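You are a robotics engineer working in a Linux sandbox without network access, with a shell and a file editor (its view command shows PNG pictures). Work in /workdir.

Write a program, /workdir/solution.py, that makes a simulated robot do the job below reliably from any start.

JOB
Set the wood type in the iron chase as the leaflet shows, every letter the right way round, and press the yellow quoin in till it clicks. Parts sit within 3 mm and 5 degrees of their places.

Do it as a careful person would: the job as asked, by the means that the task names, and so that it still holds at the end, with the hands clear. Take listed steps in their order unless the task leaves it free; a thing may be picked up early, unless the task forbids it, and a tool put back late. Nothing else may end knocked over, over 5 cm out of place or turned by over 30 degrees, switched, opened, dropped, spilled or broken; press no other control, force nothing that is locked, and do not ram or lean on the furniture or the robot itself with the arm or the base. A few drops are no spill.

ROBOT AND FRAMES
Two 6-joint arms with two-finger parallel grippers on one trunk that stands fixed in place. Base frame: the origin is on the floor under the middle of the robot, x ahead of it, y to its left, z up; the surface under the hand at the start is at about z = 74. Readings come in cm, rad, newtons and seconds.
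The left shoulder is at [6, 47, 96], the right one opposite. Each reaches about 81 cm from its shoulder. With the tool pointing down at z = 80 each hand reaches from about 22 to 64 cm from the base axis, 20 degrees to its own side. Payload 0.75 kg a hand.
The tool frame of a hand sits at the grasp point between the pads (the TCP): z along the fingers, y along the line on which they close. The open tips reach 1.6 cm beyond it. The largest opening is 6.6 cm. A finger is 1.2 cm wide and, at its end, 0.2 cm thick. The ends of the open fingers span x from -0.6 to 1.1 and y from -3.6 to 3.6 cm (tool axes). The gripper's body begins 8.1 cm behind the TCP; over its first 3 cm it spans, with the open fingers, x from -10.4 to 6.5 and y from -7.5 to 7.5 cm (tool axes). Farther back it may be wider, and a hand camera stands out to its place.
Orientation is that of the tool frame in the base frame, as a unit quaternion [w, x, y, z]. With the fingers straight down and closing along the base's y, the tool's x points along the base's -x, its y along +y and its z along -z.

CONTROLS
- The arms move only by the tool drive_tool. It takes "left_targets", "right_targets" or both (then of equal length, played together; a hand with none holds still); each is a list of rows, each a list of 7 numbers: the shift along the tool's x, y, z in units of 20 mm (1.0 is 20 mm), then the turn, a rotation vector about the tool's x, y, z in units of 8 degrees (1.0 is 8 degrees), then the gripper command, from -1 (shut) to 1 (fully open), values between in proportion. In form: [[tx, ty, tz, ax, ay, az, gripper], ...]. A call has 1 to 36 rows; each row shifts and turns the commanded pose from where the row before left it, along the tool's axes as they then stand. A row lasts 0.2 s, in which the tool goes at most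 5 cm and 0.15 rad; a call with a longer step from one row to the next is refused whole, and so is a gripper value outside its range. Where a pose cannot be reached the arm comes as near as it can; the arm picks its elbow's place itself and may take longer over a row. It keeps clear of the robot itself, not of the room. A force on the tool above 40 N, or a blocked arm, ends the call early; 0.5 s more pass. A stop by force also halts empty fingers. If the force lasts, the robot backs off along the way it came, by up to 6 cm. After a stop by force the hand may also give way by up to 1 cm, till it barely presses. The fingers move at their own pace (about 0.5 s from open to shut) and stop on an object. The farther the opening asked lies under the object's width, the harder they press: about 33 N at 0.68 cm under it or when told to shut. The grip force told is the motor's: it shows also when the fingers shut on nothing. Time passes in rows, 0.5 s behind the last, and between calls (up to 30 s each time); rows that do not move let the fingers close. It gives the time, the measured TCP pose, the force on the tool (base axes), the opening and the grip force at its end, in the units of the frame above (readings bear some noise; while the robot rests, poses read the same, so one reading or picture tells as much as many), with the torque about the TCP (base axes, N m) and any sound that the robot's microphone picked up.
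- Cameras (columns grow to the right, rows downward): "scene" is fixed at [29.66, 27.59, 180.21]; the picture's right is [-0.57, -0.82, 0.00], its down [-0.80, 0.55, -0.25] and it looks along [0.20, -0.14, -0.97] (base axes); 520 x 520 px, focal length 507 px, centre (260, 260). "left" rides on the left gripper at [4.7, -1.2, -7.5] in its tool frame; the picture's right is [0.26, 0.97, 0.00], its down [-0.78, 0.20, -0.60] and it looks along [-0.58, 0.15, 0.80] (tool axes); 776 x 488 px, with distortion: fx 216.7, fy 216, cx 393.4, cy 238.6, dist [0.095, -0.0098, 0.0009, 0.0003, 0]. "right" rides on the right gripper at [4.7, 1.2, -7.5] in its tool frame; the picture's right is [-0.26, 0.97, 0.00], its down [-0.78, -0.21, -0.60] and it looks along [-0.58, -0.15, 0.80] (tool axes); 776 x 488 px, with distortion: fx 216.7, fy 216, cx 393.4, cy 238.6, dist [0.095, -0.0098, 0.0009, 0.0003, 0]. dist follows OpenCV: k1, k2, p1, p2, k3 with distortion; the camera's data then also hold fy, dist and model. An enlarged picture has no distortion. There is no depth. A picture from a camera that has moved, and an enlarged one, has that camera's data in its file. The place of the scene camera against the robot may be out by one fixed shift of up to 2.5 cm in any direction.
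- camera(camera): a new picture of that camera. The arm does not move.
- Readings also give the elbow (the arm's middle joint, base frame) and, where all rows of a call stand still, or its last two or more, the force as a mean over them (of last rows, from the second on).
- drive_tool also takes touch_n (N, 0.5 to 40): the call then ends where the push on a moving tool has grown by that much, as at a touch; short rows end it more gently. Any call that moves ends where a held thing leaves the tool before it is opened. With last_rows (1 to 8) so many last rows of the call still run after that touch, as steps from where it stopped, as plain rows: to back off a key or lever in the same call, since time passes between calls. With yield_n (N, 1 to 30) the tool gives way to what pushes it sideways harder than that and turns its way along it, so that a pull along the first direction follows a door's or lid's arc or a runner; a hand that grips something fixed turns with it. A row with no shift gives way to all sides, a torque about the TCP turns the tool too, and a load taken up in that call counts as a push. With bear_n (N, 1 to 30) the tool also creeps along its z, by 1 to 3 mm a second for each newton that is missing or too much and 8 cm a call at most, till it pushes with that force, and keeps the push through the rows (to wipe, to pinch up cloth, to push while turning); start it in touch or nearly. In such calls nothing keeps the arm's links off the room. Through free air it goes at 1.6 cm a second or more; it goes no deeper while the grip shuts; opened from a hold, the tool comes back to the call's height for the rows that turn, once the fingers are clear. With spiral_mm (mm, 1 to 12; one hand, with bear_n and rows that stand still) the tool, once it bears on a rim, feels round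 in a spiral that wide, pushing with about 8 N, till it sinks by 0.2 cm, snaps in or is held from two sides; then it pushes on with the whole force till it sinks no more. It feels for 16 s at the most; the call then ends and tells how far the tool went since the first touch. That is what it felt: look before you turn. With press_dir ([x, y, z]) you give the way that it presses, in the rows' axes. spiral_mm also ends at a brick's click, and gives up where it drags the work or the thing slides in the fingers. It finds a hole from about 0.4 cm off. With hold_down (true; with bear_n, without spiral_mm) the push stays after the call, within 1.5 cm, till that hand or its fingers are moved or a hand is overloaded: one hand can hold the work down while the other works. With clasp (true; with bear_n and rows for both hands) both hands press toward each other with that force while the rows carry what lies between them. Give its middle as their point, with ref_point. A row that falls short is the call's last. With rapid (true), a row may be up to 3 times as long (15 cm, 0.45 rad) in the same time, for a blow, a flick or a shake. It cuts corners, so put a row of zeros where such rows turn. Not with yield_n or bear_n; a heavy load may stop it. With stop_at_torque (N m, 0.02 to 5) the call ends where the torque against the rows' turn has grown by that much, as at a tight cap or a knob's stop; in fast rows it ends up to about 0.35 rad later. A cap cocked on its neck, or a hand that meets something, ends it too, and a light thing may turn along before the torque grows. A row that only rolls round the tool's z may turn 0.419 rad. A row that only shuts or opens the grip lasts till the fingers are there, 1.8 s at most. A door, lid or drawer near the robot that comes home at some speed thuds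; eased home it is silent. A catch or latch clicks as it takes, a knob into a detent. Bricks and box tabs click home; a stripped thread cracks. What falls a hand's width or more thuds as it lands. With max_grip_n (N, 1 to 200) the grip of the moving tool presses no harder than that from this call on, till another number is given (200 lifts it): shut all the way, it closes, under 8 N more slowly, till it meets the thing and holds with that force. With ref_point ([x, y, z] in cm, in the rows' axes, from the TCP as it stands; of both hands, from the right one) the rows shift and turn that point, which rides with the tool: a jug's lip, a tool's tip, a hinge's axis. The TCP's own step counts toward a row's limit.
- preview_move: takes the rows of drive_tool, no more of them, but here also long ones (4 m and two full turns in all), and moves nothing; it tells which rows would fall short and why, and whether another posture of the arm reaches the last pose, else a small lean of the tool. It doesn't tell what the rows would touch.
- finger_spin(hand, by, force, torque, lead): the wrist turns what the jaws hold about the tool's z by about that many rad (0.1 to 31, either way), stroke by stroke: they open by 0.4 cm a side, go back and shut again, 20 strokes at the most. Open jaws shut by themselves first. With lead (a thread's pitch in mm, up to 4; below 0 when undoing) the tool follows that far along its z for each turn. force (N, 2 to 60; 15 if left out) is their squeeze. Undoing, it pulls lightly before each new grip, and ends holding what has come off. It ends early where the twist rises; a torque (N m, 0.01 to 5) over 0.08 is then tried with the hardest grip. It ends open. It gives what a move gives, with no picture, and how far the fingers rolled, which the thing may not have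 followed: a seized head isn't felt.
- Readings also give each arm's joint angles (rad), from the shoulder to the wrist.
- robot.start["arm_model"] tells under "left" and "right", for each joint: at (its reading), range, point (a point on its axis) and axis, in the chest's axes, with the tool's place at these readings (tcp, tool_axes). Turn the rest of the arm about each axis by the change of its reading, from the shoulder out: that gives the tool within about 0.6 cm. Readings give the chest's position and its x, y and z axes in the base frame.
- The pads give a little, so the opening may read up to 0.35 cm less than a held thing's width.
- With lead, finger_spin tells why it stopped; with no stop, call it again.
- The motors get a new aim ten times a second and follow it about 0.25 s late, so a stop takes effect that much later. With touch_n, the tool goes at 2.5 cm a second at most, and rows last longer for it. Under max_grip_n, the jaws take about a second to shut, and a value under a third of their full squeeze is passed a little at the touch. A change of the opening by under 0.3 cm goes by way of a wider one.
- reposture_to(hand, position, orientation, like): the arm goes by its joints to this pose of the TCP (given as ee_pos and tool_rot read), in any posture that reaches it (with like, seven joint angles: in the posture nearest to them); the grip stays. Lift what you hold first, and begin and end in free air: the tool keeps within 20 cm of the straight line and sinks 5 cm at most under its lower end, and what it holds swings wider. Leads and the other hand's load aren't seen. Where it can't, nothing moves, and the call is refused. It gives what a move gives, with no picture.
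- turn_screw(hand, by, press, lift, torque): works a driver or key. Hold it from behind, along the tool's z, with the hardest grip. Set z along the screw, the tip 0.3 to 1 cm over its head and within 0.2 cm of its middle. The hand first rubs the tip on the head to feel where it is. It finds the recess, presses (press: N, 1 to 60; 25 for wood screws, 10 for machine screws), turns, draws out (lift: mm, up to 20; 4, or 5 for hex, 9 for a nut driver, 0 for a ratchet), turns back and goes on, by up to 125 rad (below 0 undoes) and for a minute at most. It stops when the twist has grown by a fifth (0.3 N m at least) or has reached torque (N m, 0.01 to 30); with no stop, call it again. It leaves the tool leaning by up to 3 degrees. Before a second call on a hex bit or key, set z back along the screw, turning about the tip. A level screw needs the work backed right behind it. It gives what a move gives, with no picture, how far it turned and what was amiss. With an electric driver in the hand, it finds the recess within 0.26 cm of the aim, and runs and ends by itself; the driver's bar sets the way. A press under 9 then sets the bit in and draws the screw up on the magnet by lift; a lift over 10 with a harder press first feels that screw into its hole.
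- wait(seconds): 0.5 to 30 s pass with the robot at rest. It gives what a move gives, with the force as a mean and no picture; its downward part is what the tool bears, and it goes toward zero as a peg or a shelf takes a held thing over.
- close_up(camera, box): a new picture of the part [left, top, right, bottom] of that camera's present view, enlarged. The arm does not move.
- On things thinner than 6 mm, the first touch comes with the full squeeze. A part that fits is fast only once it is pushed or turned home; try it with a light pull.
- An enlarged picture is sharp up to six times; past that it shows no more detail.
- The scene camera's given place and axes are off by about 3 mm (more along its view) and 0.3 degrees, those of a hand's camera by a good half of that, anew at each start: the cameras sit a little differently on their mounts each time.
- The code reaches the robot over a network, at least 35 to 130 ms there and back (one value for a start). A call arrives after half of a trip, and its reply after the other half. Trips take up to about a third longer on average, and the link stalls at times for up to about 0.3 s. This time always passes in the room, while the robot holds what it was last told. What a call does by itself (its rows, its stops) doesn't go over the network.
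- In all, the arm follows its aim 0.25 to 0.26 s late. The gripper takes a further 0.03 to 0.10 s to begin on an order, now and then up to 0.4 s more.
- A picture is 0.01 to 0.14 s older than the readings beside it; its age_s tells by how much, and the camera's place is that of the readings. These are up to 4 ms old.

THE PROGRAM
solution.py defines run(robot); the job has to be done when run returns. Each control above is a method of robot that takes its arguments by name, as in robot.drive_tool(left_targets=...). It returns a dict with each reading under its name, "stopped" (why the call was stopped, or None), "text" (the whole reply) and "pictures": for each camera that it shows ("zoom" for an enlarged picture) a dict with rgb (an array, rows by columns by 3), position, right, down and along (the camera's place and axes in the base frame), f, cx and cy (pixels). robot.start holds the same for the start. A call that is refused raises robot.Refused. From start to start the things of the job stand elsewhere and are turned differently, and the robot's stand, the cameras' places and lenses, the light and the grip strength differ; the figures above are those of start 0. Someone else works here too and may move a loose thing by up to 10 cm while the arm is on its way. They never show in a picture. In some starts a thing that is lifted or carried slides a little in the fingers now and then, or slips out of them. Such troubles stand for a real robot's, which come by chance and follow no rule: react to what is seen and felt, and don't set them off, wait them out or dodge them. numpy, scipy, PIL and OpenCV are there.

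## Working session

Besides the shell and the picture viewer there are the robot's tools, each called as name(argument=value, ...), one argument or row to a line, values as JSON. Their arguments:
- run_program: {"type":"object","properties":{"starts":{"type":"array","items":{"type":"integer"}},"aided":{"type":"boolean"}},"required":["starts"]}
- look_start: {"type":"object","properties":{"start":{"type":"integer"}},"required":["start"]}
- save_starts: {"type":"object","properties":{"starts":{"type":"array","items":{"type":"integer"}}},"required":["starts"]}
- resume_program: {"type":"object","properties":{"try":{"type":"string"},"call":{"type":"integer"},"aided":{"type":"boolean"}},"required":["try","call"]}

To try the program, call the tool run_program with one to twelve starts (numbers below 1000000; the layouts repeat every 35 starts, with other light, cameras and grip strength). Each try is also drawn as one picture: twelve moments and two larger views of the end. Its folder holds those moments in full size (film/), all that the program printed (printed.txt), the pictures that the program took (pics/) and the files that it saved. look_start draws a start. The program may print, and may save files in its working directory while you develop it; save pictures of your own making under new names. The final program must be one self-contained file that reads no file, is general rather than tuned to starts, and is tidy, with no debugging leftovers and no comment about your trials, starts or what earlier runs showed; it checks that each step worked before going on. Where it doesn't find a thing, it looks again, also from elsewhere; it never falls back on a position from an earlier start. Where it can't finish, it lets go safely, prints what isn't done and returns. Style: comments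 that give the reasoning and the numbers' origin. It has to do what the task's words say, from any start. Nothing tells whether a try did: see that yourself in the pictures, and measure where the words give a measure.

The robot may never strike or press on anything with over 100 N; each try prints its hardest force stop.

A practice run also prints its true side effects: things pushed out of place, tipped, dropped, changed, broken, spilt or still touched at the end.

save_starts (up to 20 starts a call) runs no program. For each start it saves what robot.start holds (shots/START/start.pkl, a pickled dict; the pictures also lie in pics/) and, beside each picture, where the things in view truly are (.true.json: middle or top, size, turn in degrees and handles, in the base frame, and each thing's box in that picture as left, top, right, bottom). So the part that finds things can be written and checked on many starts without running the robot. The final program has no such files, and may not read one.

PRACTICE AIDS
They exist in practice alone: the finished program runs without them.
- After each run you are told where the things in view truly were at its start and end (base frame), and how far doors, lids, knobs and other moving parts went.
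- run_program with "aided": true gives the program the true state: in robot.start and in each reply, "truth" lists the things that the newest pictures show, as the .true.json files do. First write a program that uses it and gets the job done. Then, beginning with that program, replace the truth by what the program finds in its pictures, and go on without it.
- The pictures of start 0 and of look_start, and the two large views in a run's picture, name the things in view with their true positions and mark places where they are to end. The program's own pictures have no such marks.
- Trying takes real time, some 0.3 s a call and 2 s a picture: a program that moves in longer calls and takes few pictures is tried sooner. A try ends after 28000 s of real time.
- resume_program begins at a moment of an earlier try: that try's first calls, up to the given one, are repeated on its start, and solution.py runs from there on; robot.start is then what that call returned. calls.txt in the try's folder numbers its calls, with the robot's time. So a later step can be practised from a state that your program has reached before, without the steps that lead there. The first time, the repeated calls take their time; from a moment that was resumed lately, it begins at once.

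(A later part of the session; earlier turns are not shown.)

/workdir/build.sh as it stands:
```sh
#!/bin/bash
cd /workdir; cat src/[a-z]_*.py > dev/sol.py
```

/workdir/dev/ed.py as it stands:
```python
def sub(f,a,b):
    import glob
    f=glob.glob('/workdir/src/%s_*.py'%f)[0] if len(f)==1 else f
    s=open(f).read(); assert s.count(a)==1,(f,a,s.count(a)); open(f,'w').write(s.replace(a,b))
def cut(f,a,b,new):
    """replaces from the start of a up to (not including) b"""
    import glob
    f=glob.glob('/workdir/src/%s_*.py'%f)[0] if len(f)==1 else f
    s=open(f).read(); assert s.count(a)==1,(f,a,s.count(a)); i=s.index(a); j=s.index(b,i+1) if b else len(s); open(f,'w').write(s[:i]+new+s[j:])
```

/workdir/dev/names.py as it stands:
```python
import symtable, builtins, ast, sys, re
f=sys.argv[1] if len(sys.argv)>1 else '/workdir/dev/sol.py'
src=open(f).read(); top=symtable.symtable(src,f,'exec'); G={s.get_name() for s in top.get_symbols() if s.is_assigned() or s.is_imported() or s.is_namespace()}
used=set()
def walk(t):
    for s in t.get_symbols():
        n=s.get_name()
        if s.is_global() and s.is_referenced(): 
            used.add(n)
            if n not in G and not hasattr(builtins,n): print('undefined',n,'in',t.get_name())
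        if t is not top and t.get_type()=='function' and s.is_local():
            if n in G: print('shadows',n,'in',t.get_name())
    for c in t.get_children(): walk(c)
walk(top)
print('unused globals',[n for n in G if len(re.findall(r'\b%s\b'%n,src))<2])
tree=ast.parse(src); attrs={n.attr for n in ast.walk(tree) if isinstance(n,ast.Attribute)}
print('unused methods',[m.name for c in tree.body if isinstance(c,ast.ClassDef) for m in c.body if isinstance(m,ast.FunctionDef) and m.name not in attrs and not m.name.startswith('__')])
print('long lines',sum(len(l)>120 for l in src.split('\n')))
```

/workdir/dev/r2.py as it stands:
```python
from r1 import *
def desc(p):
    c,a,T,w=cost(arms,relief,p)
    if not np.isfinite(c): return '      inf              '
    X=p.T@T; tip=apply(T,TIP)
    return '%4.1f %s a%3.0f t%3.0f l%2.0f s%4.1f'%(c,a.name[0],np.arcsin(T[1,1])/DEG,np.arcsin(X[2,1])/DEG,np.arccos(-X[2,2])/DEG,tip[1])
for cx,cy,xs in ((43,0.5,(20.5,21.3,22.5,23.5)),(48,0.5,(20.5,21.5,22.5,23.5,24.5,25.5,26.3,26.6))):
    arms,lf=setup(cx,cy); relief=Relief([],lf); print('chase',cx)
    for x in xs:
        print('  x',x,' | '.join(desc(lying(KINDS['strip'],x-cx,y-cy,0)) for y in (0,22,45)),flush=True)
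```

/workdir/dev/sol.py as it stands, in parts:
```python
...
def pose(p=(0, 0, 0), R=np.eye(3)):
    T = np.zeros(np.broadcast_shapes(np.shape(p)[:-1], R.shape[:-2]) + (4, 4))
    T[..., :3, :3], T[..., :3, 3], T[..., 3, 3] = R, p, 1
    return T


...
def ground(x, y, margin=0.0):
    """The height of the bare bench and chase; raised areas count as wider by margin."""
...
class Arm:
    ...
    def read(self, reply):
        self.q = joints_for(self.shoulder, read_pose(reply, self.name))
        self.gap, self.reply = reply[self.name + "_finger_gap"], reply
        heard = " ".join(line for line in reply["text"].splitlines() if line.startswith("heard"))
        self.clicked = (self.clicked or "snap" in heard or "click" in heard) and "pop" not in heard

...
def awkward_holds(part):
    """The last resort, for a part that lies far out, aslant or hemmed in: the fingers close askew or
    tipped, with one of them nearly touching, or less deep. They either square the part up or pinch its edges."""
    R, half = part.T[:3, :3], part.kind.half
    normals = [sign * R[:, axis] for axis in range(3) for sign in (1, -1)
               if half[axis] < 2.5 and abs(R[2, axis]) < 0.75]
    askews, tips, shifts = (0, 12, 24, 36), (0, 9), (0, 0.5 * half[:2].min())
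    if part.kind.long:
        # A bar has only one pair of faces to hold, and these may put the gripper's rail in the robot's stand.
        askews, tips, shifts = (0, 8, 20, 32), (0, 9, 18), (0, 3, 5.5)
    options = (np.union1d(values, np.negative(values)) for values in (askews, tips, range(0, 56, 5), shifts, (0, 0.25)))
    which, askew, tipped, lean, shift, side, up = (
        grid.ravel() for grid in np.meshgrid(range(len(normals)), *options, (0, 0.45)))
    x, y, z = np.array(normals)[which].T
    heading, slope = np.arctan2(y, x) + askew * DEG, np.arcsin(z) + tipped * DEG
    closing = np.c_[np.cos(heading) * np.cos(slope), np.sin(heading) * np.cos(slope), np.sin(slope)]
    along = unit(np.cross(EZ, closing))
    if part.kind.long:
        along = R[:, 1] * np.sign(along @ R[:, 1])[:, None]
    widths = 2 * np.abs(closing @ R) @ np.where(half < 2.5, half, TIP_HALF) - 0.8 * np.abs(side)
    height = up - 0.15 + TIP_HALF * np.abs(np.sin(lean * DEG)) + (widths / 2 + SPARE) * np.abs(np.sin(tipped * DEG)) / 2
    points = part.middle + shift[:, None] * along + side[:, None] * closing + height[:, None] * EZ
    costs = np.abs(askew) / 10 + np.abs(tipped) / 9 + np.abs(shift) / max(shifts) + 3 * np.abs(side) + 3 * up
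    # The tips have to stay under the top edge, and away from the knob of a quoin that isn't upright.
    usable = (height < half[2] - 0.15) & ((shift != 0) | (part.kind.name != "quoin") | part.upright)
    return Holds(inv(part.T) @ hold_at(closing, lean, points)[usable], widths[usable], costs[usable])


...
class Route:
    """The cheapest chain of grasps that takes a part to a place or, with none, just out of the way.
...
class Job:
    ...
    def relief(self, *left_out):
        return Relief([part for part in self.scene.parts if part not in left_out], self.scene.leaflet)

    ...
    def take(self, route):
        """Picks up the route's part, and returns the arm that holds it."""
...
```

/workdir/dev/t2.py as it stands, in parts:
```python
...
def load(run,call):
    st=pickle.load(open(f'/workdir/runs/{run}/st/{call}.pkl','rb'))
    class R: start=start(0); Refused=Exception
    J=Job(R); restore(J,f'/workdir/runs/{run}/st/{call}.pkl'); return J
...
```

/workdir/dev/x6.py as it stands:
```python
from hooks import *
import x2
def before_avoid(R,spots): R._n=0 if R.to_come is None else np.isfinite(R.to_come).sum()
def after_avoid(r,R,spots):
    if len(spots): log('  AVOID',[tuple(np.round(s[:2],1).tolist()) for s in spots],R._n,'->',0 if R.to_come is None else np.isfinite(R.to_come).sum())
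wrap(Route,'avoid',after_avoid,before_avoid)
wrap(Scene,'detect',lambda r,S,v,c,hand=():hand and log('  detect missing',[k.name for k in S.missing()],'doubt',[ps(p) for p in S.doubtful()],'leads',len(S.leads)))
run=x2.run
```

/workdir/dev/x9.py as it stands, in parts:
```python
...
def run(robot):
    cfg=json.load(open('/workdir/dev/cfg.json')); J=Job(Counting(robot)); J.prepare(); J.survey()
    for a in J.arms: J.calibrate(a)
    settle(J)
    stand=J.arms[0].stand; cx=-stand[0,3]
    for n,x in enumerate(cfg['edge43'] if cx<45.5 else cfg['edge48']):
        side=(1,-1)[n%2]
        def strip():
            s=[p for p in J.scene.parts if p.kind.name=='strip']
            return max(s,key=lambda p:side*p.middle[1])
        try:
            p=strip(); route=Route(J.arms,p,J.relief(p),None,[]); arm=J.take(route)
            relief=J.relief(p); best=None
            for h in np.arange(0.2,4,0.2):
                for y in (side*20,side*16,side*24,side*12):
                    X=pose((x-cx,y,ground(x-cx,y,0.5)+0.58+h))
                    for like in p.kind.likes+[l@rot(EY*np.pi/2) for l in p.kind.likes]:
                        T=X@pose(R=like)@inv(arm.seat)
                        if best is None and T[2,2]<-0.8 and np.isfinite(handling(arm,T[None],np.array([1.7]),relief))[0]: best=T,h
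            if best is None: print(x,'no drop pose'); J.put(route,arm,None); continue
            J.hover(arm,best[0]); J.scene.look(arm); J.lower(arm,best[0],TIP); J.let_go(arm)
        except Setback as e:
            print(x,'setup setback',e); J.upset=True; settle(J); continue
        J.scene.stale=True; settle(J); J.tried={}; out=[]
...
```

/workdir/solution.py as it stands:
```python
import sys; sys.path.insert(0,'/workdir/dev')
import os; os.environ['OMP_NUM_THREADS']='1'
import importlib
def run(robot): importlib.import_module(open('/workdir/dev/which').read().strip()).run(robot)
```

run_program(
  starts=[265,251,256,272],
)

```text
start 265: the program ran to its end; ended at 371 s after 185 calls; force stops 0; side effects: none; picture: runs/048_start265/film.png
truly, at the start (base frame, cm): letter e block middle [38.1, -17.3, 76.1], turned 25.0 degrees; letter r block middle [44.6, 28.9, 76.1], turned -69.0 degrees; letter r block middle [45.6, -26.0, 76.1], turned -130.0 degrees; letter y block middle [58.5, -6.8, 75.2], turned 2.0 degrees; spacing strip middle [26.5, 22.0, 75.5], turned -90.0 degrees; star ornament middle [50.6, -33.4, 75.6], turned 167.0 degrees; letter a block middle [35.0, -40.6, 75.2], turned -39.0 degrees; letter n block middle [45.0, -39.4, 75.2], turned 33.0 degrees; letter d block middle [54.2, 18.6, 76.1], turned 153.0 degrees; star ornament middle [42.1, 22.1, 76.1], turned 145.0 degrees; spacing strip middle [26.5, -21.0, 75.5], turned -90.0 degrees; letter b block middle [54.0, 25.7, 76.1], turned 92.0 degrees; letter r block middle [52.3, -26.3, 76.1], turned -40.0 degrees; letter i block middle [56.5, 9.1, 74.8], turned -16.0 degrees; letter g block middle [38.8, 33.5, 75.8], turned 156.0 degrees; letter h block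 middle [22.9, -35.6, 75.2], turned 105.0 degrees
truly, at the end (base frame, cm): letter m block middle [51.4, -14.5, 76.1], turned -6.0 degrees; letter e block middle [38.1, -17.3, 76.1], turned 25.0 degrees; letter r block middle [44.6, 28.9, 76.1], turned -69.0 degrees; letter r block middle [45.6, -26.0, 76.1], turned -130.0 degrees; letter y block middle [58.5, -6.8, 75.2], turned 2.0 degrees; spacing strip middle [30.1, 17.0, 75.5], turned 30.0 degrees; star ornament middle [50.6, -33.4, 75.6], turned 167.0 degrees; letter a block middle [35.0, -40.6, 75.2], turned -39.0 degrees; letter n block middle [45.0, -39.4, 75.2], turned 33.0 degrees; letter d block middle [54.2, 18.6, 76.1], turned 153.0 degrees; star ornament middle [42.1, 22.1, 76.1], turned 145.0 degrees; spacing strip middle [30.0, -17.6, 75.5], turned -30.0 degrees; letter b block middle [54.0, 25.7, 76.1], turned 92.0 degrees; letter r block middle [52.3, -26.3, 76.1], turned -40.0 degrees; letter i block middle [56.5, 9.1, 74.8], turned -16.0 degrees; letter g block middle [38.8, 33.5, 75.8], turned 157.0 degrees
23.5 no drop pose
23.2 no drop pose
22.9 no drop pose
23.8 no drop pose
23.0 no drop pose

start 251: the program ran to its end; ended at 331 s after 203 calls; force stops 0; side effects: none; picture: runs/048_start251/film.png
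truly, at the start (base frame, cm): letter m block middle [58.1, -11.3, 75.2], turned -152.0 degrees; letter e block middle [49.9, -24.4, 76.1], turned 81.0 degrees; letter r block middle [52.8, 29.8, 75.2], turned -128.0 degrees; letter r block middle [31.1, -24.6, 76.1], turned 81.0 degrees; letter y block middle [35.5, 9.2, 76.1], turned -94.0 degrees; spacing strip middle [26.5, 12.0, 75.5], turned -90.0 degrees; star ornament middle [49.2, -31.5, 76.1], turned -153.0 degrees; letter a block middle [53.1, -47.1, 75.2], turned 57.0 degrees; letter n block middle [27.8, -47.0, 75.2], turned -109.0 degrees; letter d block middle [58.0, 8.6, 75.2], turned 146.0 degrees; star ornament middle [39.2, 31.4, 75.2], turned 147.0 degrees; spacing strip middle [26.5, -31.0, 75.5], turned -90.0 degrees; letter b block middle [52.2, 19.9, 76.1], turned 98.0 degrees; letter r block middle [38.2, -46.3, 75.2], turned -112.0 degrees; letter i block middle [40.9, -23.7, 76.1], turned 1.0 degrees; letter g block middle [43.1, 20.5, 76.1], turned 87.0 degrees
truly, at the end (base frame, cm): letter m block middle [58.1, -11.3, 75.2], turned -152.0 degrees; letter e block middle [49.9, -24.4, 76.1], turned 80.0 degrees; letter r block middle [52.8, 29.8, 75.2], turned -128.0 degrees; letter r block middle [31.1, -24.6, 76.1], turned 80.0 degrees; letter y block middle [35.5, 9.2, 76.1], turned -95.0 degrees; spacing strip middle [30.0, 7.0, 75.5], turned -30.0 degrees; star ornament middle [49.2, -31.5, 76.1], turned -153.0 degrees; letter a block middle [53.1, -47.1, 75.2], turned 57.0 degrees; letter n block middle [27.8, -47.0, 75.2], turned -109.0 degrees; letter d block middle [58.0, 8.6, 75.2], turned 146.0 degrees; star ornament middle [39.2, 31.4, 75.2], turned 147.0 degrees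; spacing strip middle [33.2, -30.4, 75.5], turned 60.0 degrees; letter b block middle [52.2, 19.9, 76.1], turned 98.0 degrees; letter r block middle [38.2, -46.3, 75.2], turned -112.0 degrees; letter i block middle [40.9, -23.7, 76.1], turned 1.0 degrees; letter g block middle [43.1, 20.5, 76.1], turned 87.0 degrees
23.5 h3.2 (23.4 20.0 z0.6 yaw1) c12.7 a-8 t9 OK
23.2 no drop pose
22.9 no drop pose
23.8 h1.4 (23.9 -19.9 z0.6 yaw-0) c11.8 a0 t9 OK
23.0 no drop pose

start 256: the program ran to its end; ended at 455 s after 255 calls; force stops 0; side effects: none; picture: runs/048_start256/film.png
truly, at the start (base frame, cm): letter m block middle [55.5, -19.6, 76.1], turned -129.0 degrees; letter e block middle [61.3, -12.6, 75.5], turned -8.0 degrees; letter r block middle [29.3, 32.8, 75.2], turned -122.0 degrees; letter r block middle [40.2, -33.3, 76.1], turned -150.0 degrees; letter y block middle [60.5, 11.7, 75.8], turned 162.0 degrees; spacing strip middle [32.7, 18.8, 75.5], turned 92.0 degrees; star ornament middle [64.9, -29.5, 75.2], turned 174.0 degrees; letter a block middle [34.4, -42.9, 75.2], turned 85.0 degrees; letter n block middle [48.4, -38.9, 75.2], turned -106.0 degrees; letter d block middle [51.8, 24.3, 76.1], turned 0.0 degrees; star ornament middle [57.4, 26.0, 76.1], turned 14.0 degrees; spacing strip middle [31.5, -26.0, 75.5], turned -90.0 degrees; letter b block middle [48.4, 34.0, 75.2], turned 11.0 degrees; letter r block middle [63.7, -22.7, 75.2], turned 67.0 degrees; letter i block middle [34.6, -13.6, 76.1], turned -31.0 degrees; letter g block middle [40.1, 9.2, 76.1], turned -94.0 degrees
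truly, at the end (base frame, cm): letter m block middle [55.5, -19.6, 76.1], turned -129.0 degrees; letter e block middle [61.3, -12.6, 75.5], turned -7.0 degrees; letter r block middle [29.3, 32.8, 75.2], turned -122.0 degrees; letter r block middle [40.2, -33.3, 76.1], turned -150.0 degrees; letter y block middle [60.5, 11.7, 75.8], turned 163.0 degrees; spacing strip middle [35.1, 16.0, 75.5], turned -90.0 degrees; star ornament middle [64.9, -29.5, 75.2], turned 174.0 degrees; letter a block middle [34.4, -42.9, 75.2], turned 85.0 degrees; letter n block middle [48.4, -38.9, 75.2], turned -106.0 degrees; letter d block middle [51.8, 24.3, 76.1], turned 0.0 degrees; star ornament middle [57.4, 26.0, 76.1], turned 14.0 degrees; spacing strip middle [35.3, -22.4, 75.5], turned 60.0 degrees; letter b block middle [48.4, 34.0, 75.2], turned 11.0 degrees; letter r block middle [63.7, -22.7, 75.2], turned 67.0 degrees; letter i block middle [34.6, -13.6, 76.1], turned -31.0 degrees; letter g block middle [40.1, 9.2, 76.1], turned -94.0 degrees
23.5 no drop pose
22.6 no drop pose
25.6 h2.6 (25.3 20.0 z-0.3 yaw1) c15.2 a0 t-9 OK
22.2 no drop pose
26.3 h0.6 (26.4 19.9 z-0.3 yaw-0) c12.9 a0 t1 the fingers closed on nothin; (26.1 19.6 z3.3 yaw-1) c1.4 a0 t2 the fingers closed on nothin; (25.7 20.0 z-0.0 yaw-2) c13.2 a-0 t0 OK

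start 272: the program ran to its end; ended at 339 s after 195 calls; force stops 0; side effects: none; picture: runs/048_start272/film.png
truly, at the start (base frame, cm): letter m block middle [54.7, -28.6, 75.6], turned -29.0 degrees; letter e block middle [41.4, -24.9, 76.1], turned -36.0 degrees; letter r block middle [44.5, 44.7, 75.2], turned -72.0 degrees; letter r block middle [47.9, -32.1, 75.2], turned -150.0 degrees; letter y block middle [60.8, -10.3, 75.7], turned -65.0 degrees; spacing strip middle [31.5, 27.0, 75.5], turned -90.0 degrees; star ornament middle [44.9, -8.1, 76.1], turned -104.0 degrees; letter a block middle [47.1, -23.1, 76.1], turned 153.0 degrees; letter n block middle [63.3, -16.2, 75.2], turned 5.0 degrees; letter d block middle [56.1, 37.0, 76.1], turned -49.0 degrees; star ornament middle [48.7, 30.9, 76.1], turned 176.0 degrees; spacing strip middle [31.5, -16.0, 75.5], turned -90.0 degrees; letter b block middle [61.0, 21.4, 75.7], turned -74.0 degrees; letter r block middle [39.5, -36.0, 75.2], turned 116.0 degrees; letter i block middle [45.1, 24.8, 76.1], turned -74.0 degrees; letter g block middle [29.9, 43.3, 75.2], turned 31.0 degrees
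truly, at the end (base frame, cm): letter m block middle [54.7, -28.6, 75.6], turned -29.0 degrees; letter e block middle [41.4, -24.9, 76.1], turned -36.0 degrees; letter r block middle [44.5, 44.7, 75.2], turned -72.0 degrees; letter r block middle [47.9, -32.1, 75.2], turned -150.0 degrees; letter y block middle [60.8, -10.3, 75.7], turned -65.0 degrees; spacing strip middle [32.3, 19.0, 75.5], turned -60.0 degrees; star ornament middle [44.9, -8.1, 76.1], turned -104.0 degrees; letter a block middle [47.1, -23.1, 76.1], turned 153.0 degrees; letter n block middle [63.3, -16.2, 75.2], turned 5.0 degrees; letter d block middle [56.1, 37.0, 76.1], turned -49.0 degrees; star ornament middle [48.7, 30.9, 76.1], turned 176.0 degrees; spacing strip middle [39.5, -11.1, 75.5], turned -29.0 degrees; letter b block middle [61.0, 21.4, 75.7], turned -74.0 degrees; letter r block middle [39.5, -36.0, 75.2], turned 116.0 degrees; letter i block middle [45.1, 24.8, 76.1], turned -74.0 degrees; letter g block middle [29.9, 43.3, 75.2], turned 31.0 degrees
23.5 no drop pose
22.6 no drop pose
25.6 h2.2 (25.7 20.1 z-0.3 yaw-1) c13.0 a0 t-9 OK
22.2 no drop pose
26.3 h1.0 (26.4 20.1 z-0.3 yaw-0) c14.9 a-0 t0 OK
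```

```bash
cd /workdir/dev; python3 - <<'E'
s=open('x9.py').read()
s=s.replace("route=Route(J.arms,p,J.relief(p),None,[]); arm=J.take(route)","route=Route(J.arms,p,J.relief(p),None,[]); route.onward=np.where((np.abs(route.holds.T[:,2,2])>0.999)&(np.abs(route.holds.T[:,1,3])<0.5)&(np.array([[side>0],[side<0]])),0,50.); arm=J.take(route)")
s=s.replace("for y in (side*20,side*16,side*24,side*12):\n                    X=pose((x-cx,y,ground(x-cx,y,0.5)+0.58+h))","for y,tp in itertools.product((side*20,side*16,side*24,side*12),(0,9,18)):\n                    X=pose((x-cx,y,ground(x-cx,y,0.5)+0.7+h),rot(EY*tp*DEG))")
open('x9.py','w').write(s)
E
grep -n "product\|onward" x9.py | cut -c1-150; python3 -c "import x9"
```

```text
20:            p=strip(); route=Route(J.arms,p,J.relief(p),None,[]); route.onward=np.where((np.abs(route.holds.T[:,2,2])>0.999)&(np.abs(route.holds.T[
23:                for y,tp in itertools.product((side*20,side*16,side*24,side*12),(0,9,18)):
```

run_program(
  starts=[265,271,256],
)

```text
start 265: the program ran to its end; ended at 359 s after 178 calls; force stops 0; side effects: none; picture: runs/049_start265/film.png
truly, at the start (base frame, cm): letter e block middle [38.1, -17.3, 76.1], turned 25.0 degrees; letter r block middle [44.6, 28.9, 76.1], turned -69.0 degrees; letter r block middle [45.6, -26.0, 76.1], turned -130.0 degrees; letter y block middle [58.5, -6.8, 75.2], turned 2.0 degrees; spacing strip middle [26.5, 22.0, 75.5], turned -90.0 degrees; star ornament middle [50.6, -33.4, 75.6], turned 167.0 degrees; letter a block middle [35.0, -40.6, 75.2], turned -39.0 degrees; letter n block middle [45.0, -39.4, 75.2], turned 33.0 degrees; letter d block middle [54.2, 18.6, 76.1], turned 153.0 degrees; star ornament middle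 [42.1, 22.1, 76.1], turned 145.0 degrees; spacing strip middle [26.5, -21.0, 75.5], turned -90.0 degrees; letter b block middle [54.0, 25.7, 76.1], turned 92.0 degrees; letter r block middle [52.3, -26.3, 76.1], turned -40.0 degrees; letter i block middle [56.5, 9.1, 74.8], turned -16.0 degrees; letter g block middle [38.8, 33.5, 75.8], turned 156.0 degrees; letter h block middle [22.9, -35.6, 75.2], turned 105.0 degrees
truly, at the end (base frame, cm): letter m block middle [51.4, -14.5, 76.1], turned -6.0 degrees; letter e block middle [38.1, -17.3, 76.1], turned 25.0 degrees; letter r block middle [44.6, 28.9, 76.1], turned -69.0 degrees; letter r block middle [45.6, -26.0, 76.1], turned -130.0 degrees; letter y block middle [58.5, -6.8, 75.2], turned 2.0 degrees; spacing strip middle [21.1, 20.4, 74.8], turned -89.0 degrees; star ornament middle [50.6, -33.4, 75.6], turned 167.0 degrees; letter a block middle [35.0, -40.6, 75.2], turned -39.0 degrees; letter n block middle [45.0, -39.4, 75.2], turned 33.0 degrees; letter d block middle [54.2, 18.6, 76.1], turned 153.0 degrees; star ornament middle [42.1, 22.1, 76.1], turned 145.0 degrees; spacing strip middle [26.5, -21.0, 75.5], turned -90.0 degrees; letter b block middle [54.0, 25.7, 76.1], turned 92.0 degrees; letter r block middle [52.3, -26.3, 76.1], turned -40.0 degrees; letter i block middle [56.5, 9.1, 74.8], turned -16.0 degrees; letter g block middle [38.8, 33.5, 75.8], turned 156.0 degrees
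23.5 h0.2 (23.6 20.0 z0.6 yaw1) c14.9 a-0 t18 the fingers closed on nothin; (21.4 19.9 z-0.0 yaw1) cinf a0 t-90 STUCK

start 271: the program ran to its end; ended at 542 s after 339 calls; force stops 0; side effects: none; picture: runs/049_start271/film.png
truly, at the start (base frame, cm): letter m block middle [48.4, -29.5, 76.1], turned -103.0 degrees; letter e block middle [40.0, -37.1, 75.2], turned -53.0 degrees; letter r block middle [55.9, 4.5, 75.6], turned 6.0 degrees; letter r block middle [34.9, -13.9, 76.1], turned -109.0 degrees; letter y block middle [45.8, 21.7, 76.1], turned 133.0 degrees; spacing strip middle [26.5, 22.0, 75.5], turned -90.0 degrees; star ornament middle [39.6, -29.1, 76.1], turned 88.0 degrees; letter a block middle [46.4, -39.7, 75.2], turned 112.0 degrees; letter n block middle [39.7, -23.7, 76.1], turned -59.0 degrees; letter d block middle [52.9, 32.3, 76.1], turned 94.0 degrees; star ornament middle [58.6, 16.1, 75.2], turned -111.0 degrees; spacing strip middle [26.5, -21.0, 75.5], turned -90.0 degrees; letter b block middle [47.2, 29.3, 76.1], turned -64.0 degrees; letter r block middle [55.6, -27.5, 75.7], turned -92.0 degrees; letter i block middle [52.4, 38.8, 75.2], turned 74.0 degrees; letter g block middle [31.1, 37.5, 75.2], turned -115.0 degrees
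truly, at the end (base frame, cm): letter m block middle [48.4, -29.5, 76.1], turned -103.0 degrees; letter e block middle [40.0, -37.1, 75.2], turned -53.0 degrees; letter r block middle [55.9, 4.5, 75.6], turned 6.0 degrees; letter r block middle [34.9, -13.9, 76.1], turned -108.0 degrees; letter y block middle [45.8, 21.7, 76.1], turned 133.0 degrees; spacing strip middle [41.3, -15.6, 75.5], turned 30.0 degrees; star ornament middle [39.6, -29.1, 76.1], turned 88.0 degrees; letter a block middle [46.4, -39.7, 75.2], turned 112.0 degrees; letter n block middle [39.7, -23.7, 76.1], turned -59.0 degrees; letter d block middle [52.9, 32.3, 76.1], turned 94.0 degrees; star ornament middle [58.6, 16.1, 75.2], turned -111.0 degrees; spacing strip middle [27.0, -14.4, 75.5], turned -60.0 degrees; letter b block middle [47.2, 29.3, 76.1], turned -64.0 degrees; letter r block middle [55.6, -27.5, 75.7], turned -92.0 degrees; letter i block middle [52.4, 38.8, 75.2], turned 74.0 degrees; letter g block middle [31.1, 37.5, 75.2], turned -115.0 degrees
23.5 h0.2 (23.5 19.8 z0.6 yaw-0) c13.3 a0 t18 the fingers closed on nothin; (22.6 19.7 z0.6 yaw0) c14.4 a0 t-18 the fingers closed on nothin; (22.1 19.7 z0.6 yaw-0) c15.2 a32 t-2 OK
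23.2 h0.2 (23.0 -19.9 z0.6 yaw0) c13.3 a0 t-18 stopped in row 4 (right hand; (22.0 -20.1 z0.5 yaw-1) c13.6 a-1 t14 OK
22.9 no drop pose
23.8 h0.2 (23.7 -20.2 z1.4 yaw-1) c12.1 a-1 t-7 the fingers closed on nothin; (24.1 -20.5 z1.5 yaw-1) c11.8 a1 t9 the fingers closed on nothin; (24.2 -22.1 z0.9 yaw-0) c11.6 a-0 t9 OK
23.0 no drop pose

start 256: the program ran to its end; ended at 299 s after 155 calls; force stops 0; side effects: furniture on the floor; picture: runs/049_start256/film.png
truly, at the start (base frame, cm): letter m block middle [55.5, -19.6, 76.1], turned -129.0 degrees; letter e block middle [61.3, -12.6, 75.5], turned -8.0 degrees; letter r block middle [29.3, 32.8, 75.2], turned -122.0 degrees; letter r block middle [40.2, -33.3, 76.1], turned -150.0 degrees; letter y block middle [60.5, 11.7, 75.8], turned 162.0 degrees; spacing strip middle [32.7, 18.8, 75.5], turned 92.0 degrees; star ornament middle [64.9, -29.5, 75.2], turned 174.0 degrees; letter a block middle [34.4, -42.9, 75.2], turned 85.0 degrees; letter n block middle [48.4, -38.9, 75.2], turned -106.0 degrees; letter d block middle [51.8, 24.3, 76.1], turned 0.0 degrees; star ornament middle [57.4, 26.0, 76.1], turned 14.0 degrees; spacing strip middle [31.5, -26.0, 75.5], turned -90.0 degrees; letter b block middle [48.4, 34.0, 75.2], turned 11.0 degrees; letter r block middle [63.7, -22.7, 75.2], turned 67.0 degrees; letter i block middle [34.6, -13.6, 76.1], turned -31.0 degrees; letter g block middle [40.1, 9.2, 76.1], turned -94.0 degrees
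truly, at the end (base frame, cm): letter m block middle [55.5, -19.6, 76.1], turned -129.0 degrees; letter e block middle [61.3, -12.6, 75.5], turned -8.0 degrees; letter r block middle [29.3, 32.8, 75.2], turned -122.0 degrees; letter r block middle [40.2, -33.3, 76.1], turned -150.0 degrees; letter y block middle [60.5, 11.7, 75.8], turned 162.0 degrees; spacing strip middle [18.9, 18.6, 4.0], turned 66.0 degrees; star ornament middle [64.9, -29.5, 75.2], turned 174.0 degrees; letter a block middle [34.4, -42.9, 75.2], turned 85.0 degrees; letter n block middle [48.4, -38.9, 75.2], turned -106.0 degrees; letter d block middle [51.8, 24.3, 76.1], turned 0.0 degrees; star ornament middle [57.4, 26.0, 76.1], turned 14.0 degrees; spacing strip middle [31.5, -26.0, 75.5], turned -90.0 degrees; letter b block middle [48.4, 34.0, 75.2], turned 11.0 degrees; letter r block middle [63.7, -22.7, 75.2], turned 67.0 degrees; letter i block middle [34.6, -13.6, 76.1], turned -31.0 degrees; letter g block middle [40.1, 9.2, 76.1], turned -94.0 degrees
23.5 h0.2 (23.5 20.1 z-0.3 yaw-0) c13.4 a0 t-18 the fingers closed on nothin; lost
```

```bash
cd /workdir/dev; python3 - <<'E'
from ed import *
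cut('h','    askews, tips, shifts = (0, 12','    which, askew, tipped','''    # A bar that lies along the robot's stand leaves room for the gripper's rail only if it is held well askew.
    askews, shifts = ((0, 8, 20, 32), (0, 3, 5.5)) if part.kind.long else ((0, 12, 24, 36), (0, 0.5 * half[:2].min()))
    options = (np.union1d(values, np.negative(values))
               for values in (askews, (0, 9), range(0, 56, 5), shifts, (0, 0.25)))
''')
import json
c=json.load(open('cfg.json')); c['edge43']=[23.5,23.2,23.3,23.8,23.4,23.1]; c['edge48']=[23.5,23.2,23.8,23.3,24.4,23.6]; json.dump(c,open('cfg.json','w'))
E
../build.sh; diff final_047.py sol.py; python3 r2.py
```

```text
1783c1783,1784
<     askews, shifts = ((0, 8), (0, 3, 5.5)) if part.kind.long else ((0, 12, 24, 36), (0, 0.5 * half[:2].min()))
---
>     # A bar that lies along the robot's stand leaves room for the gripper's rail only if it is held well askew.
>     askews, shifts = ((0, 8, 20, 32), (0, 3, 5.5)) if part.kind.long else ((0, 12, 24, 36), (0, 0.5 * half[:2].min()))
chase 43
  x 20.5       inf               |       inf               |       inf              
  x 21.3       inf               |       inf               | 17.7 l a-32 t -9 l55 s-0.1
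  x 22.5 14.4 l a 32 t  0 l45 s 0.0 | 14.2 l a 32 t  0 l50 s 0.0 | 14.4 l a 32 t  0 l45 s-0.0
  x 23.5 13.2 l a 20 t  9 l36 s 0.0 | 13.2 l a 20 t  9 l36 s-0.0 | 13.2 l a 20 t  9 l36 s-0.0
chase 48
  x 20.5       inf               |       inf               |       inf              
  x 21.5 16.9 l a 32 t  9 l36 s-0.1 | 16.9 l a 32 t  9 l36 s-0.1 | 16.9 l a 32 t  9 l36 s-0.1
  x 22.5 14.4 l a 32 t  0 l45 s 0.0 | 14.4 l a 32 t  0 l45 s-0.0 | 14.4 l a 32 t  0 l45 s-0.0
  x 23.5 13.2 l a 20 t  9 l36 s 0.0 | 13.2 l a 20 t  9 l36 s-0.0 | 13.2 l a 20 t  9 l36 s-0.0
  x 24.5 11.4 l a  0 t -9 l 9 s 0.0 | 11.4 l a  0 t -9 l 9 s-0.0 | 11.4 l a  0 t -9 l 9 s-0.0
  x 25.5 12.2 l a  0 t -9 l 9 s 0.0 | 12.2 l a  0 t -9 l 9 s-0.0 | 10.5 l a  0 t -9 l 9 s-0.0
  x 26.3       inf               |       inf               |  1.7 l a  0 t  0 l10 s-2.5
  x 26.6       inf               |       inf               |  1.1 l a  0 t  0 l10 s 0.0
```

run_program(
  starts=[265,271,256],
)

```text
start 265: the program ran to its end; ended at 493 s after 249 calls; force stops 0; side effects: none; picture: runs/050_start265/film.png
truly, at the start (base frame, cm): letter e block middle [38.1, -17.3, 76.1], turned 25.0 degrees; letter r block middle [44.6, 28.9, 76.1], turned -69.0 degrees; letter r block middle [45.6, -26.0, 76.1], turned -130.0 degrees; letter y block middle [58.5, -6.8, 75.2], turned 2.0 degrees; spacing strip middle [26.5, 22.0, 75.5], turned -90.0 degrees; star ornament middle [50.6, -33.4, 75.6], turned 167.0 degrees; letter a block middle [35.0, -40.6, 75.2], turned -39.0 degrees; letter n block middle [45.0, -39.4, 75.2], turned 33.0 degrees; letter d block middle [54.2, 18.6, 76.1], turned 153.0 degrees; star ornament middle [42.1, 22.1, 76.1], turned 145.0 degrees; spacing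 strip middle [26.5, -21.0, 75.5], turned -90.0 degrees; letter b block middle [54.0, 25.7, 76.1], turned 92.0 degrees; letter r block middle [52.3, -26.3, 76.1], turned -40.0 degrees; letter i block middle [56.5, 9.1, 74.8], turned -16.0 degrees; letter g block middle [38.8, 33.5, 75.8], turned 156.0 degrees; letter h block middle [22.9, -35.6, 75.2], turned 105.0 degrees
truly, at the end (base frame, cm): letter m block middle [51.4, -14.5, 76.1], turned -6.0 degrees; letter e block middle [38.1, -17.3, 76.1], turned 25.0 degrees; letter r block middle [44.6, 28.9, 76.1], turned -69.0 degrees; letter r block middle [45.6, -26.0, 76.1], turned -130.0 degrees; letter y block middle [58.5, -6.8, 75.2], turned 2.0 degrees; spacing strip middle [34.5, 17.0, 75.5], turned 60.0 degrees; star ornament middle [50.6, -33.4, 75.6], turned 167.0 degrees; letter a block middle [35.0, -40.6, 75.2], turned -39.0 degrees; letter n block middle [45.0, -39.4, 75.2], turned 33.0 degrees; letter d block middle [54.2, 18.6, 76.1], turned 153.0 degrees; star ornament middle [42.1, 22.1, 76.1], turned 145.0 degrees; spacing strip middle [26.7, -12.3, 75.5], turned -60.0 degrees; letter b block middle [54.0, 25.7, 76.1], turned 92.0 degrees; letter r block middle [52.3, -26.3, 76.1], turned -40.0 degrees; letter i block middle [56.5, 9.1, 74.8], turned -16.0 degrees; letter g block middle [38.8, 33.5, 75.8], turned 157.0 degrees
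23.5 h0.2 (23.7 20.0 z0.6 yaw0) c15.2 a-32 t0 OK
23.2 no drop pose
23.3 no drop pose
23.8 h0.2 (23.9 -20.0 z0.6 yaw0) c14.4 a32 t-0 OK
23.4 no drop pose
23.1 no drop pose

start 271: the program ran to its end; ended at 458 s after 292 calls; force stops 0; side effects: none; picture: runs/050_start271/film.png
truly, at the start (base frame, cm): letter m block middle [48.4, -29.5, 76.1], turned -103.0 degrees; letter e block middle [40.0, -37.1, 75.2], turned -53.0 degrees; letter r block middle [55.9, 4.5, 75.6], turned 6.0 degrees; letter r block middle [34.9, -13.9, 76.1], turned -109.0 degrees; letter y block middle [45.8, 21.7, 76.1], turned 133.0 degrees; spacing strip middle [26.5, 22.0, 75.5], turned -90.0 degrees; star ornament middle [39.6, -29.1, 76.1], turned 88.0 degrees; letter a block middle [46.4, -39.7, 75.2], turned 112.0 degrees; letter n block middle [39.7, -23.7, 76.1], turned -59.0 degrees; letter d block middle [52.9, 32.3, 76.1], turned 94.0 degrees; star ornament middle [58.6, 16.1, 75.2], turned -111.0 degrees; spacing strip middle [26.5, -21.0, 75.5], turned -90.0 degrees; letter b block middle [47.2, 29.3, 76.1], turned -64.0 degrees; letter r block middle [55.6, -27.5, 75.7], turned -92.0 degrees; letter i block middle [52.4, 38.8, 75.2], turned 74.0 degrees; letter g block middle [31.1, 37.5, 75.2], turned -115.0 degrees
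truly, at the end (base frame, cm): letter m block middle [48.4, -29.5, 76.1], turned -103.0 degrees; letter e block middle [40.0, -37.1, 75.2], turned -53.0 degrees; letter r block middle [55.9, 4.5, 75.6], turned 6.0 degrees; letter r block middle [34.9, -13.9, 76.1], turned -109.0 degrees; letter y block middle [45.8, 21.7, 76.1], turned 133.0 degrees; spacing strip middle [30.0, -16.0, 75.5], turned -30.0 degrees; star ornament middle [39.6, -29.1, 76.1], turned 88.0 degrees; letter a block middle [46.4, -39.7, 75.2], turned 112.0 degrees; letter n block middle [39.7, -23.7, 76.1], turned -59.0 degrees; letter d block middle [52.9, 32.3, 76.1], turned 94.0 degrees; star ornament middle [58.6, 16.1, 75.2], turned -111.0 degrees; spacing strip middle [27.1, 18.6, 75.5], turned -90.0 degrees; letter b block middle [47.2, 29.3, 76.1], turned -64.0 degrees; letter r block middle [55.6, -27.5, 75.7], turned -92.0 degrees; letter i block middle [52.4, 38.8, 75.2], turned 74.0 degrees; letter g block middle [31.1, 37.5, 75.2], turned -115.0 degrees
23.5 h0.2 (23.6 19.9 z0.6 yaw-0) c13.8 a8 t-9 OK
23.2 h0.2 (23.1 -20.0 z0.6 yaw-1) c13.5 a-8 t-9 OK
23.3 no drop pose
23.8 h0.2 (23.7 -20.0 z0.6 yaw-0) c12.2 a0 t9 OK
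23.4 h0.2 (23.1 20.0 z0.6 yaw-0) c14.2 a8 t-9 OK
23.1 h0.2 (23.1 -20.0 z0.6 yaw-1) c13.4 a-8 t-9 OK

start 256: the program ran to its end; ended at 303 s after 156 calls; force stops 0; side effects: furniture on the floor; picture: runs/050_start256/film.png
truly, at the start (base frame, cm): letter m block middle [55.5, -19.6, 76.1], turned -129.0 degrees; letter e block middle [61.3, -12.6, 75.5], turned -8.0 degrees; letter r block middle [29.3, 32.8, 75.2], turned -122.0 degrees; letter r block middle [40.2, -33.3, 76.1], turned -150.0 degrees; letter y block middle [60.5, 11.7, 75.8], turned 162.0 degrees; spacing strip middle [32.7, 18.8, 75.5], turned 92.0 degrees; star ornament middle [64.9, -29.5, 75.2], turned 174.0 degrees; letter a block middle [34.4, -42.9, 75.2], turned 85.0 degrees; letter n block middle [48.4, -38.9, 75.2], turned -106.0 degrees; letter d block middle [51.8, 24.3, 76.1], turned 0.0 degrees; star ornament middle [57.4, 26.0, 76.1], turned 14.0 degrees; spacing strip middle [31.5, -26.0, 75.5], turned -90.0 degrees; letter b block middle [48.4, 34.0, 75.2], turned 11.0 degrees; letter r block middle [63.7, -22.7, 75.2], turned 67.0 degrees; letter i block middle [34.6, -13.6, 76.1], turned -31.0 degrees; letter g block middle [40.1, 9.2, 76.1], turned -94.0 degrees
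truly, at the end (base frame, cm): letter m block middle [55.5, -19.6, 76.1], turned -129.0 degrees; letter e block middle [61.3, -12.6, 75.5], turned -8.0 degrees; letter r block middle [29.3, 32.8, 75.2], turned -122.0 degrees; letter r block middle [40.2, -33.3, 76.1], turned -150.0 degrees; letter y block middle [60.5, 11.7, 75.8], turned 163.0 degrees; spacing strip middle [30.7, 7.0, 75.5], turned 89.0 degrees; star ornament middle [64.9, -29.5, 75.2], turned 174.0 degrees; letter a block middle [34.4, -42.9, 75.2], turned 85.0 degrees; letter n block middle [48.4, -38.9, 75.2], turned -106.0 degrees; letter d block middle [51.8, 24.3, 76.1], turned 0.0 degrees; star ornament middle [57.4, 26.0, 76.1], turned 14.0 degrees; spacing strip middle [24.8, -23.9, 0.6], turned -60.0 degrees; letter b block middle [48.4, 34.0, 75.2], turned 11.0 degrees; letter r block middle [63.7, -22.7, 75.2], turned 67.0 degrees; letter i block middle [34.6, -13.6, 76.1], turned -31.0 degrees; letter g block middle [40.1, 9.2, 76.1], turned -94.0 degrees
23.5 h0.2 (23.5 20.0 z-0.3 yaw-0) c14.0 a20 t9 OK
23.2 h0.2 lost
```

```bash
cd /workdir; ./build.sh; cp dev/sol.py solution.py; cp solution.py dev/final_051.py; python3 dev/names.py | tail -3; head -3 solution.py
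```

```text
unused globals []
unused methods []
long lines 0
"""Sets the wood type in the iron chase and locks it with the quoin.

The leaflet's order is: the first row against the wall with the red bar, a strip, the second
```

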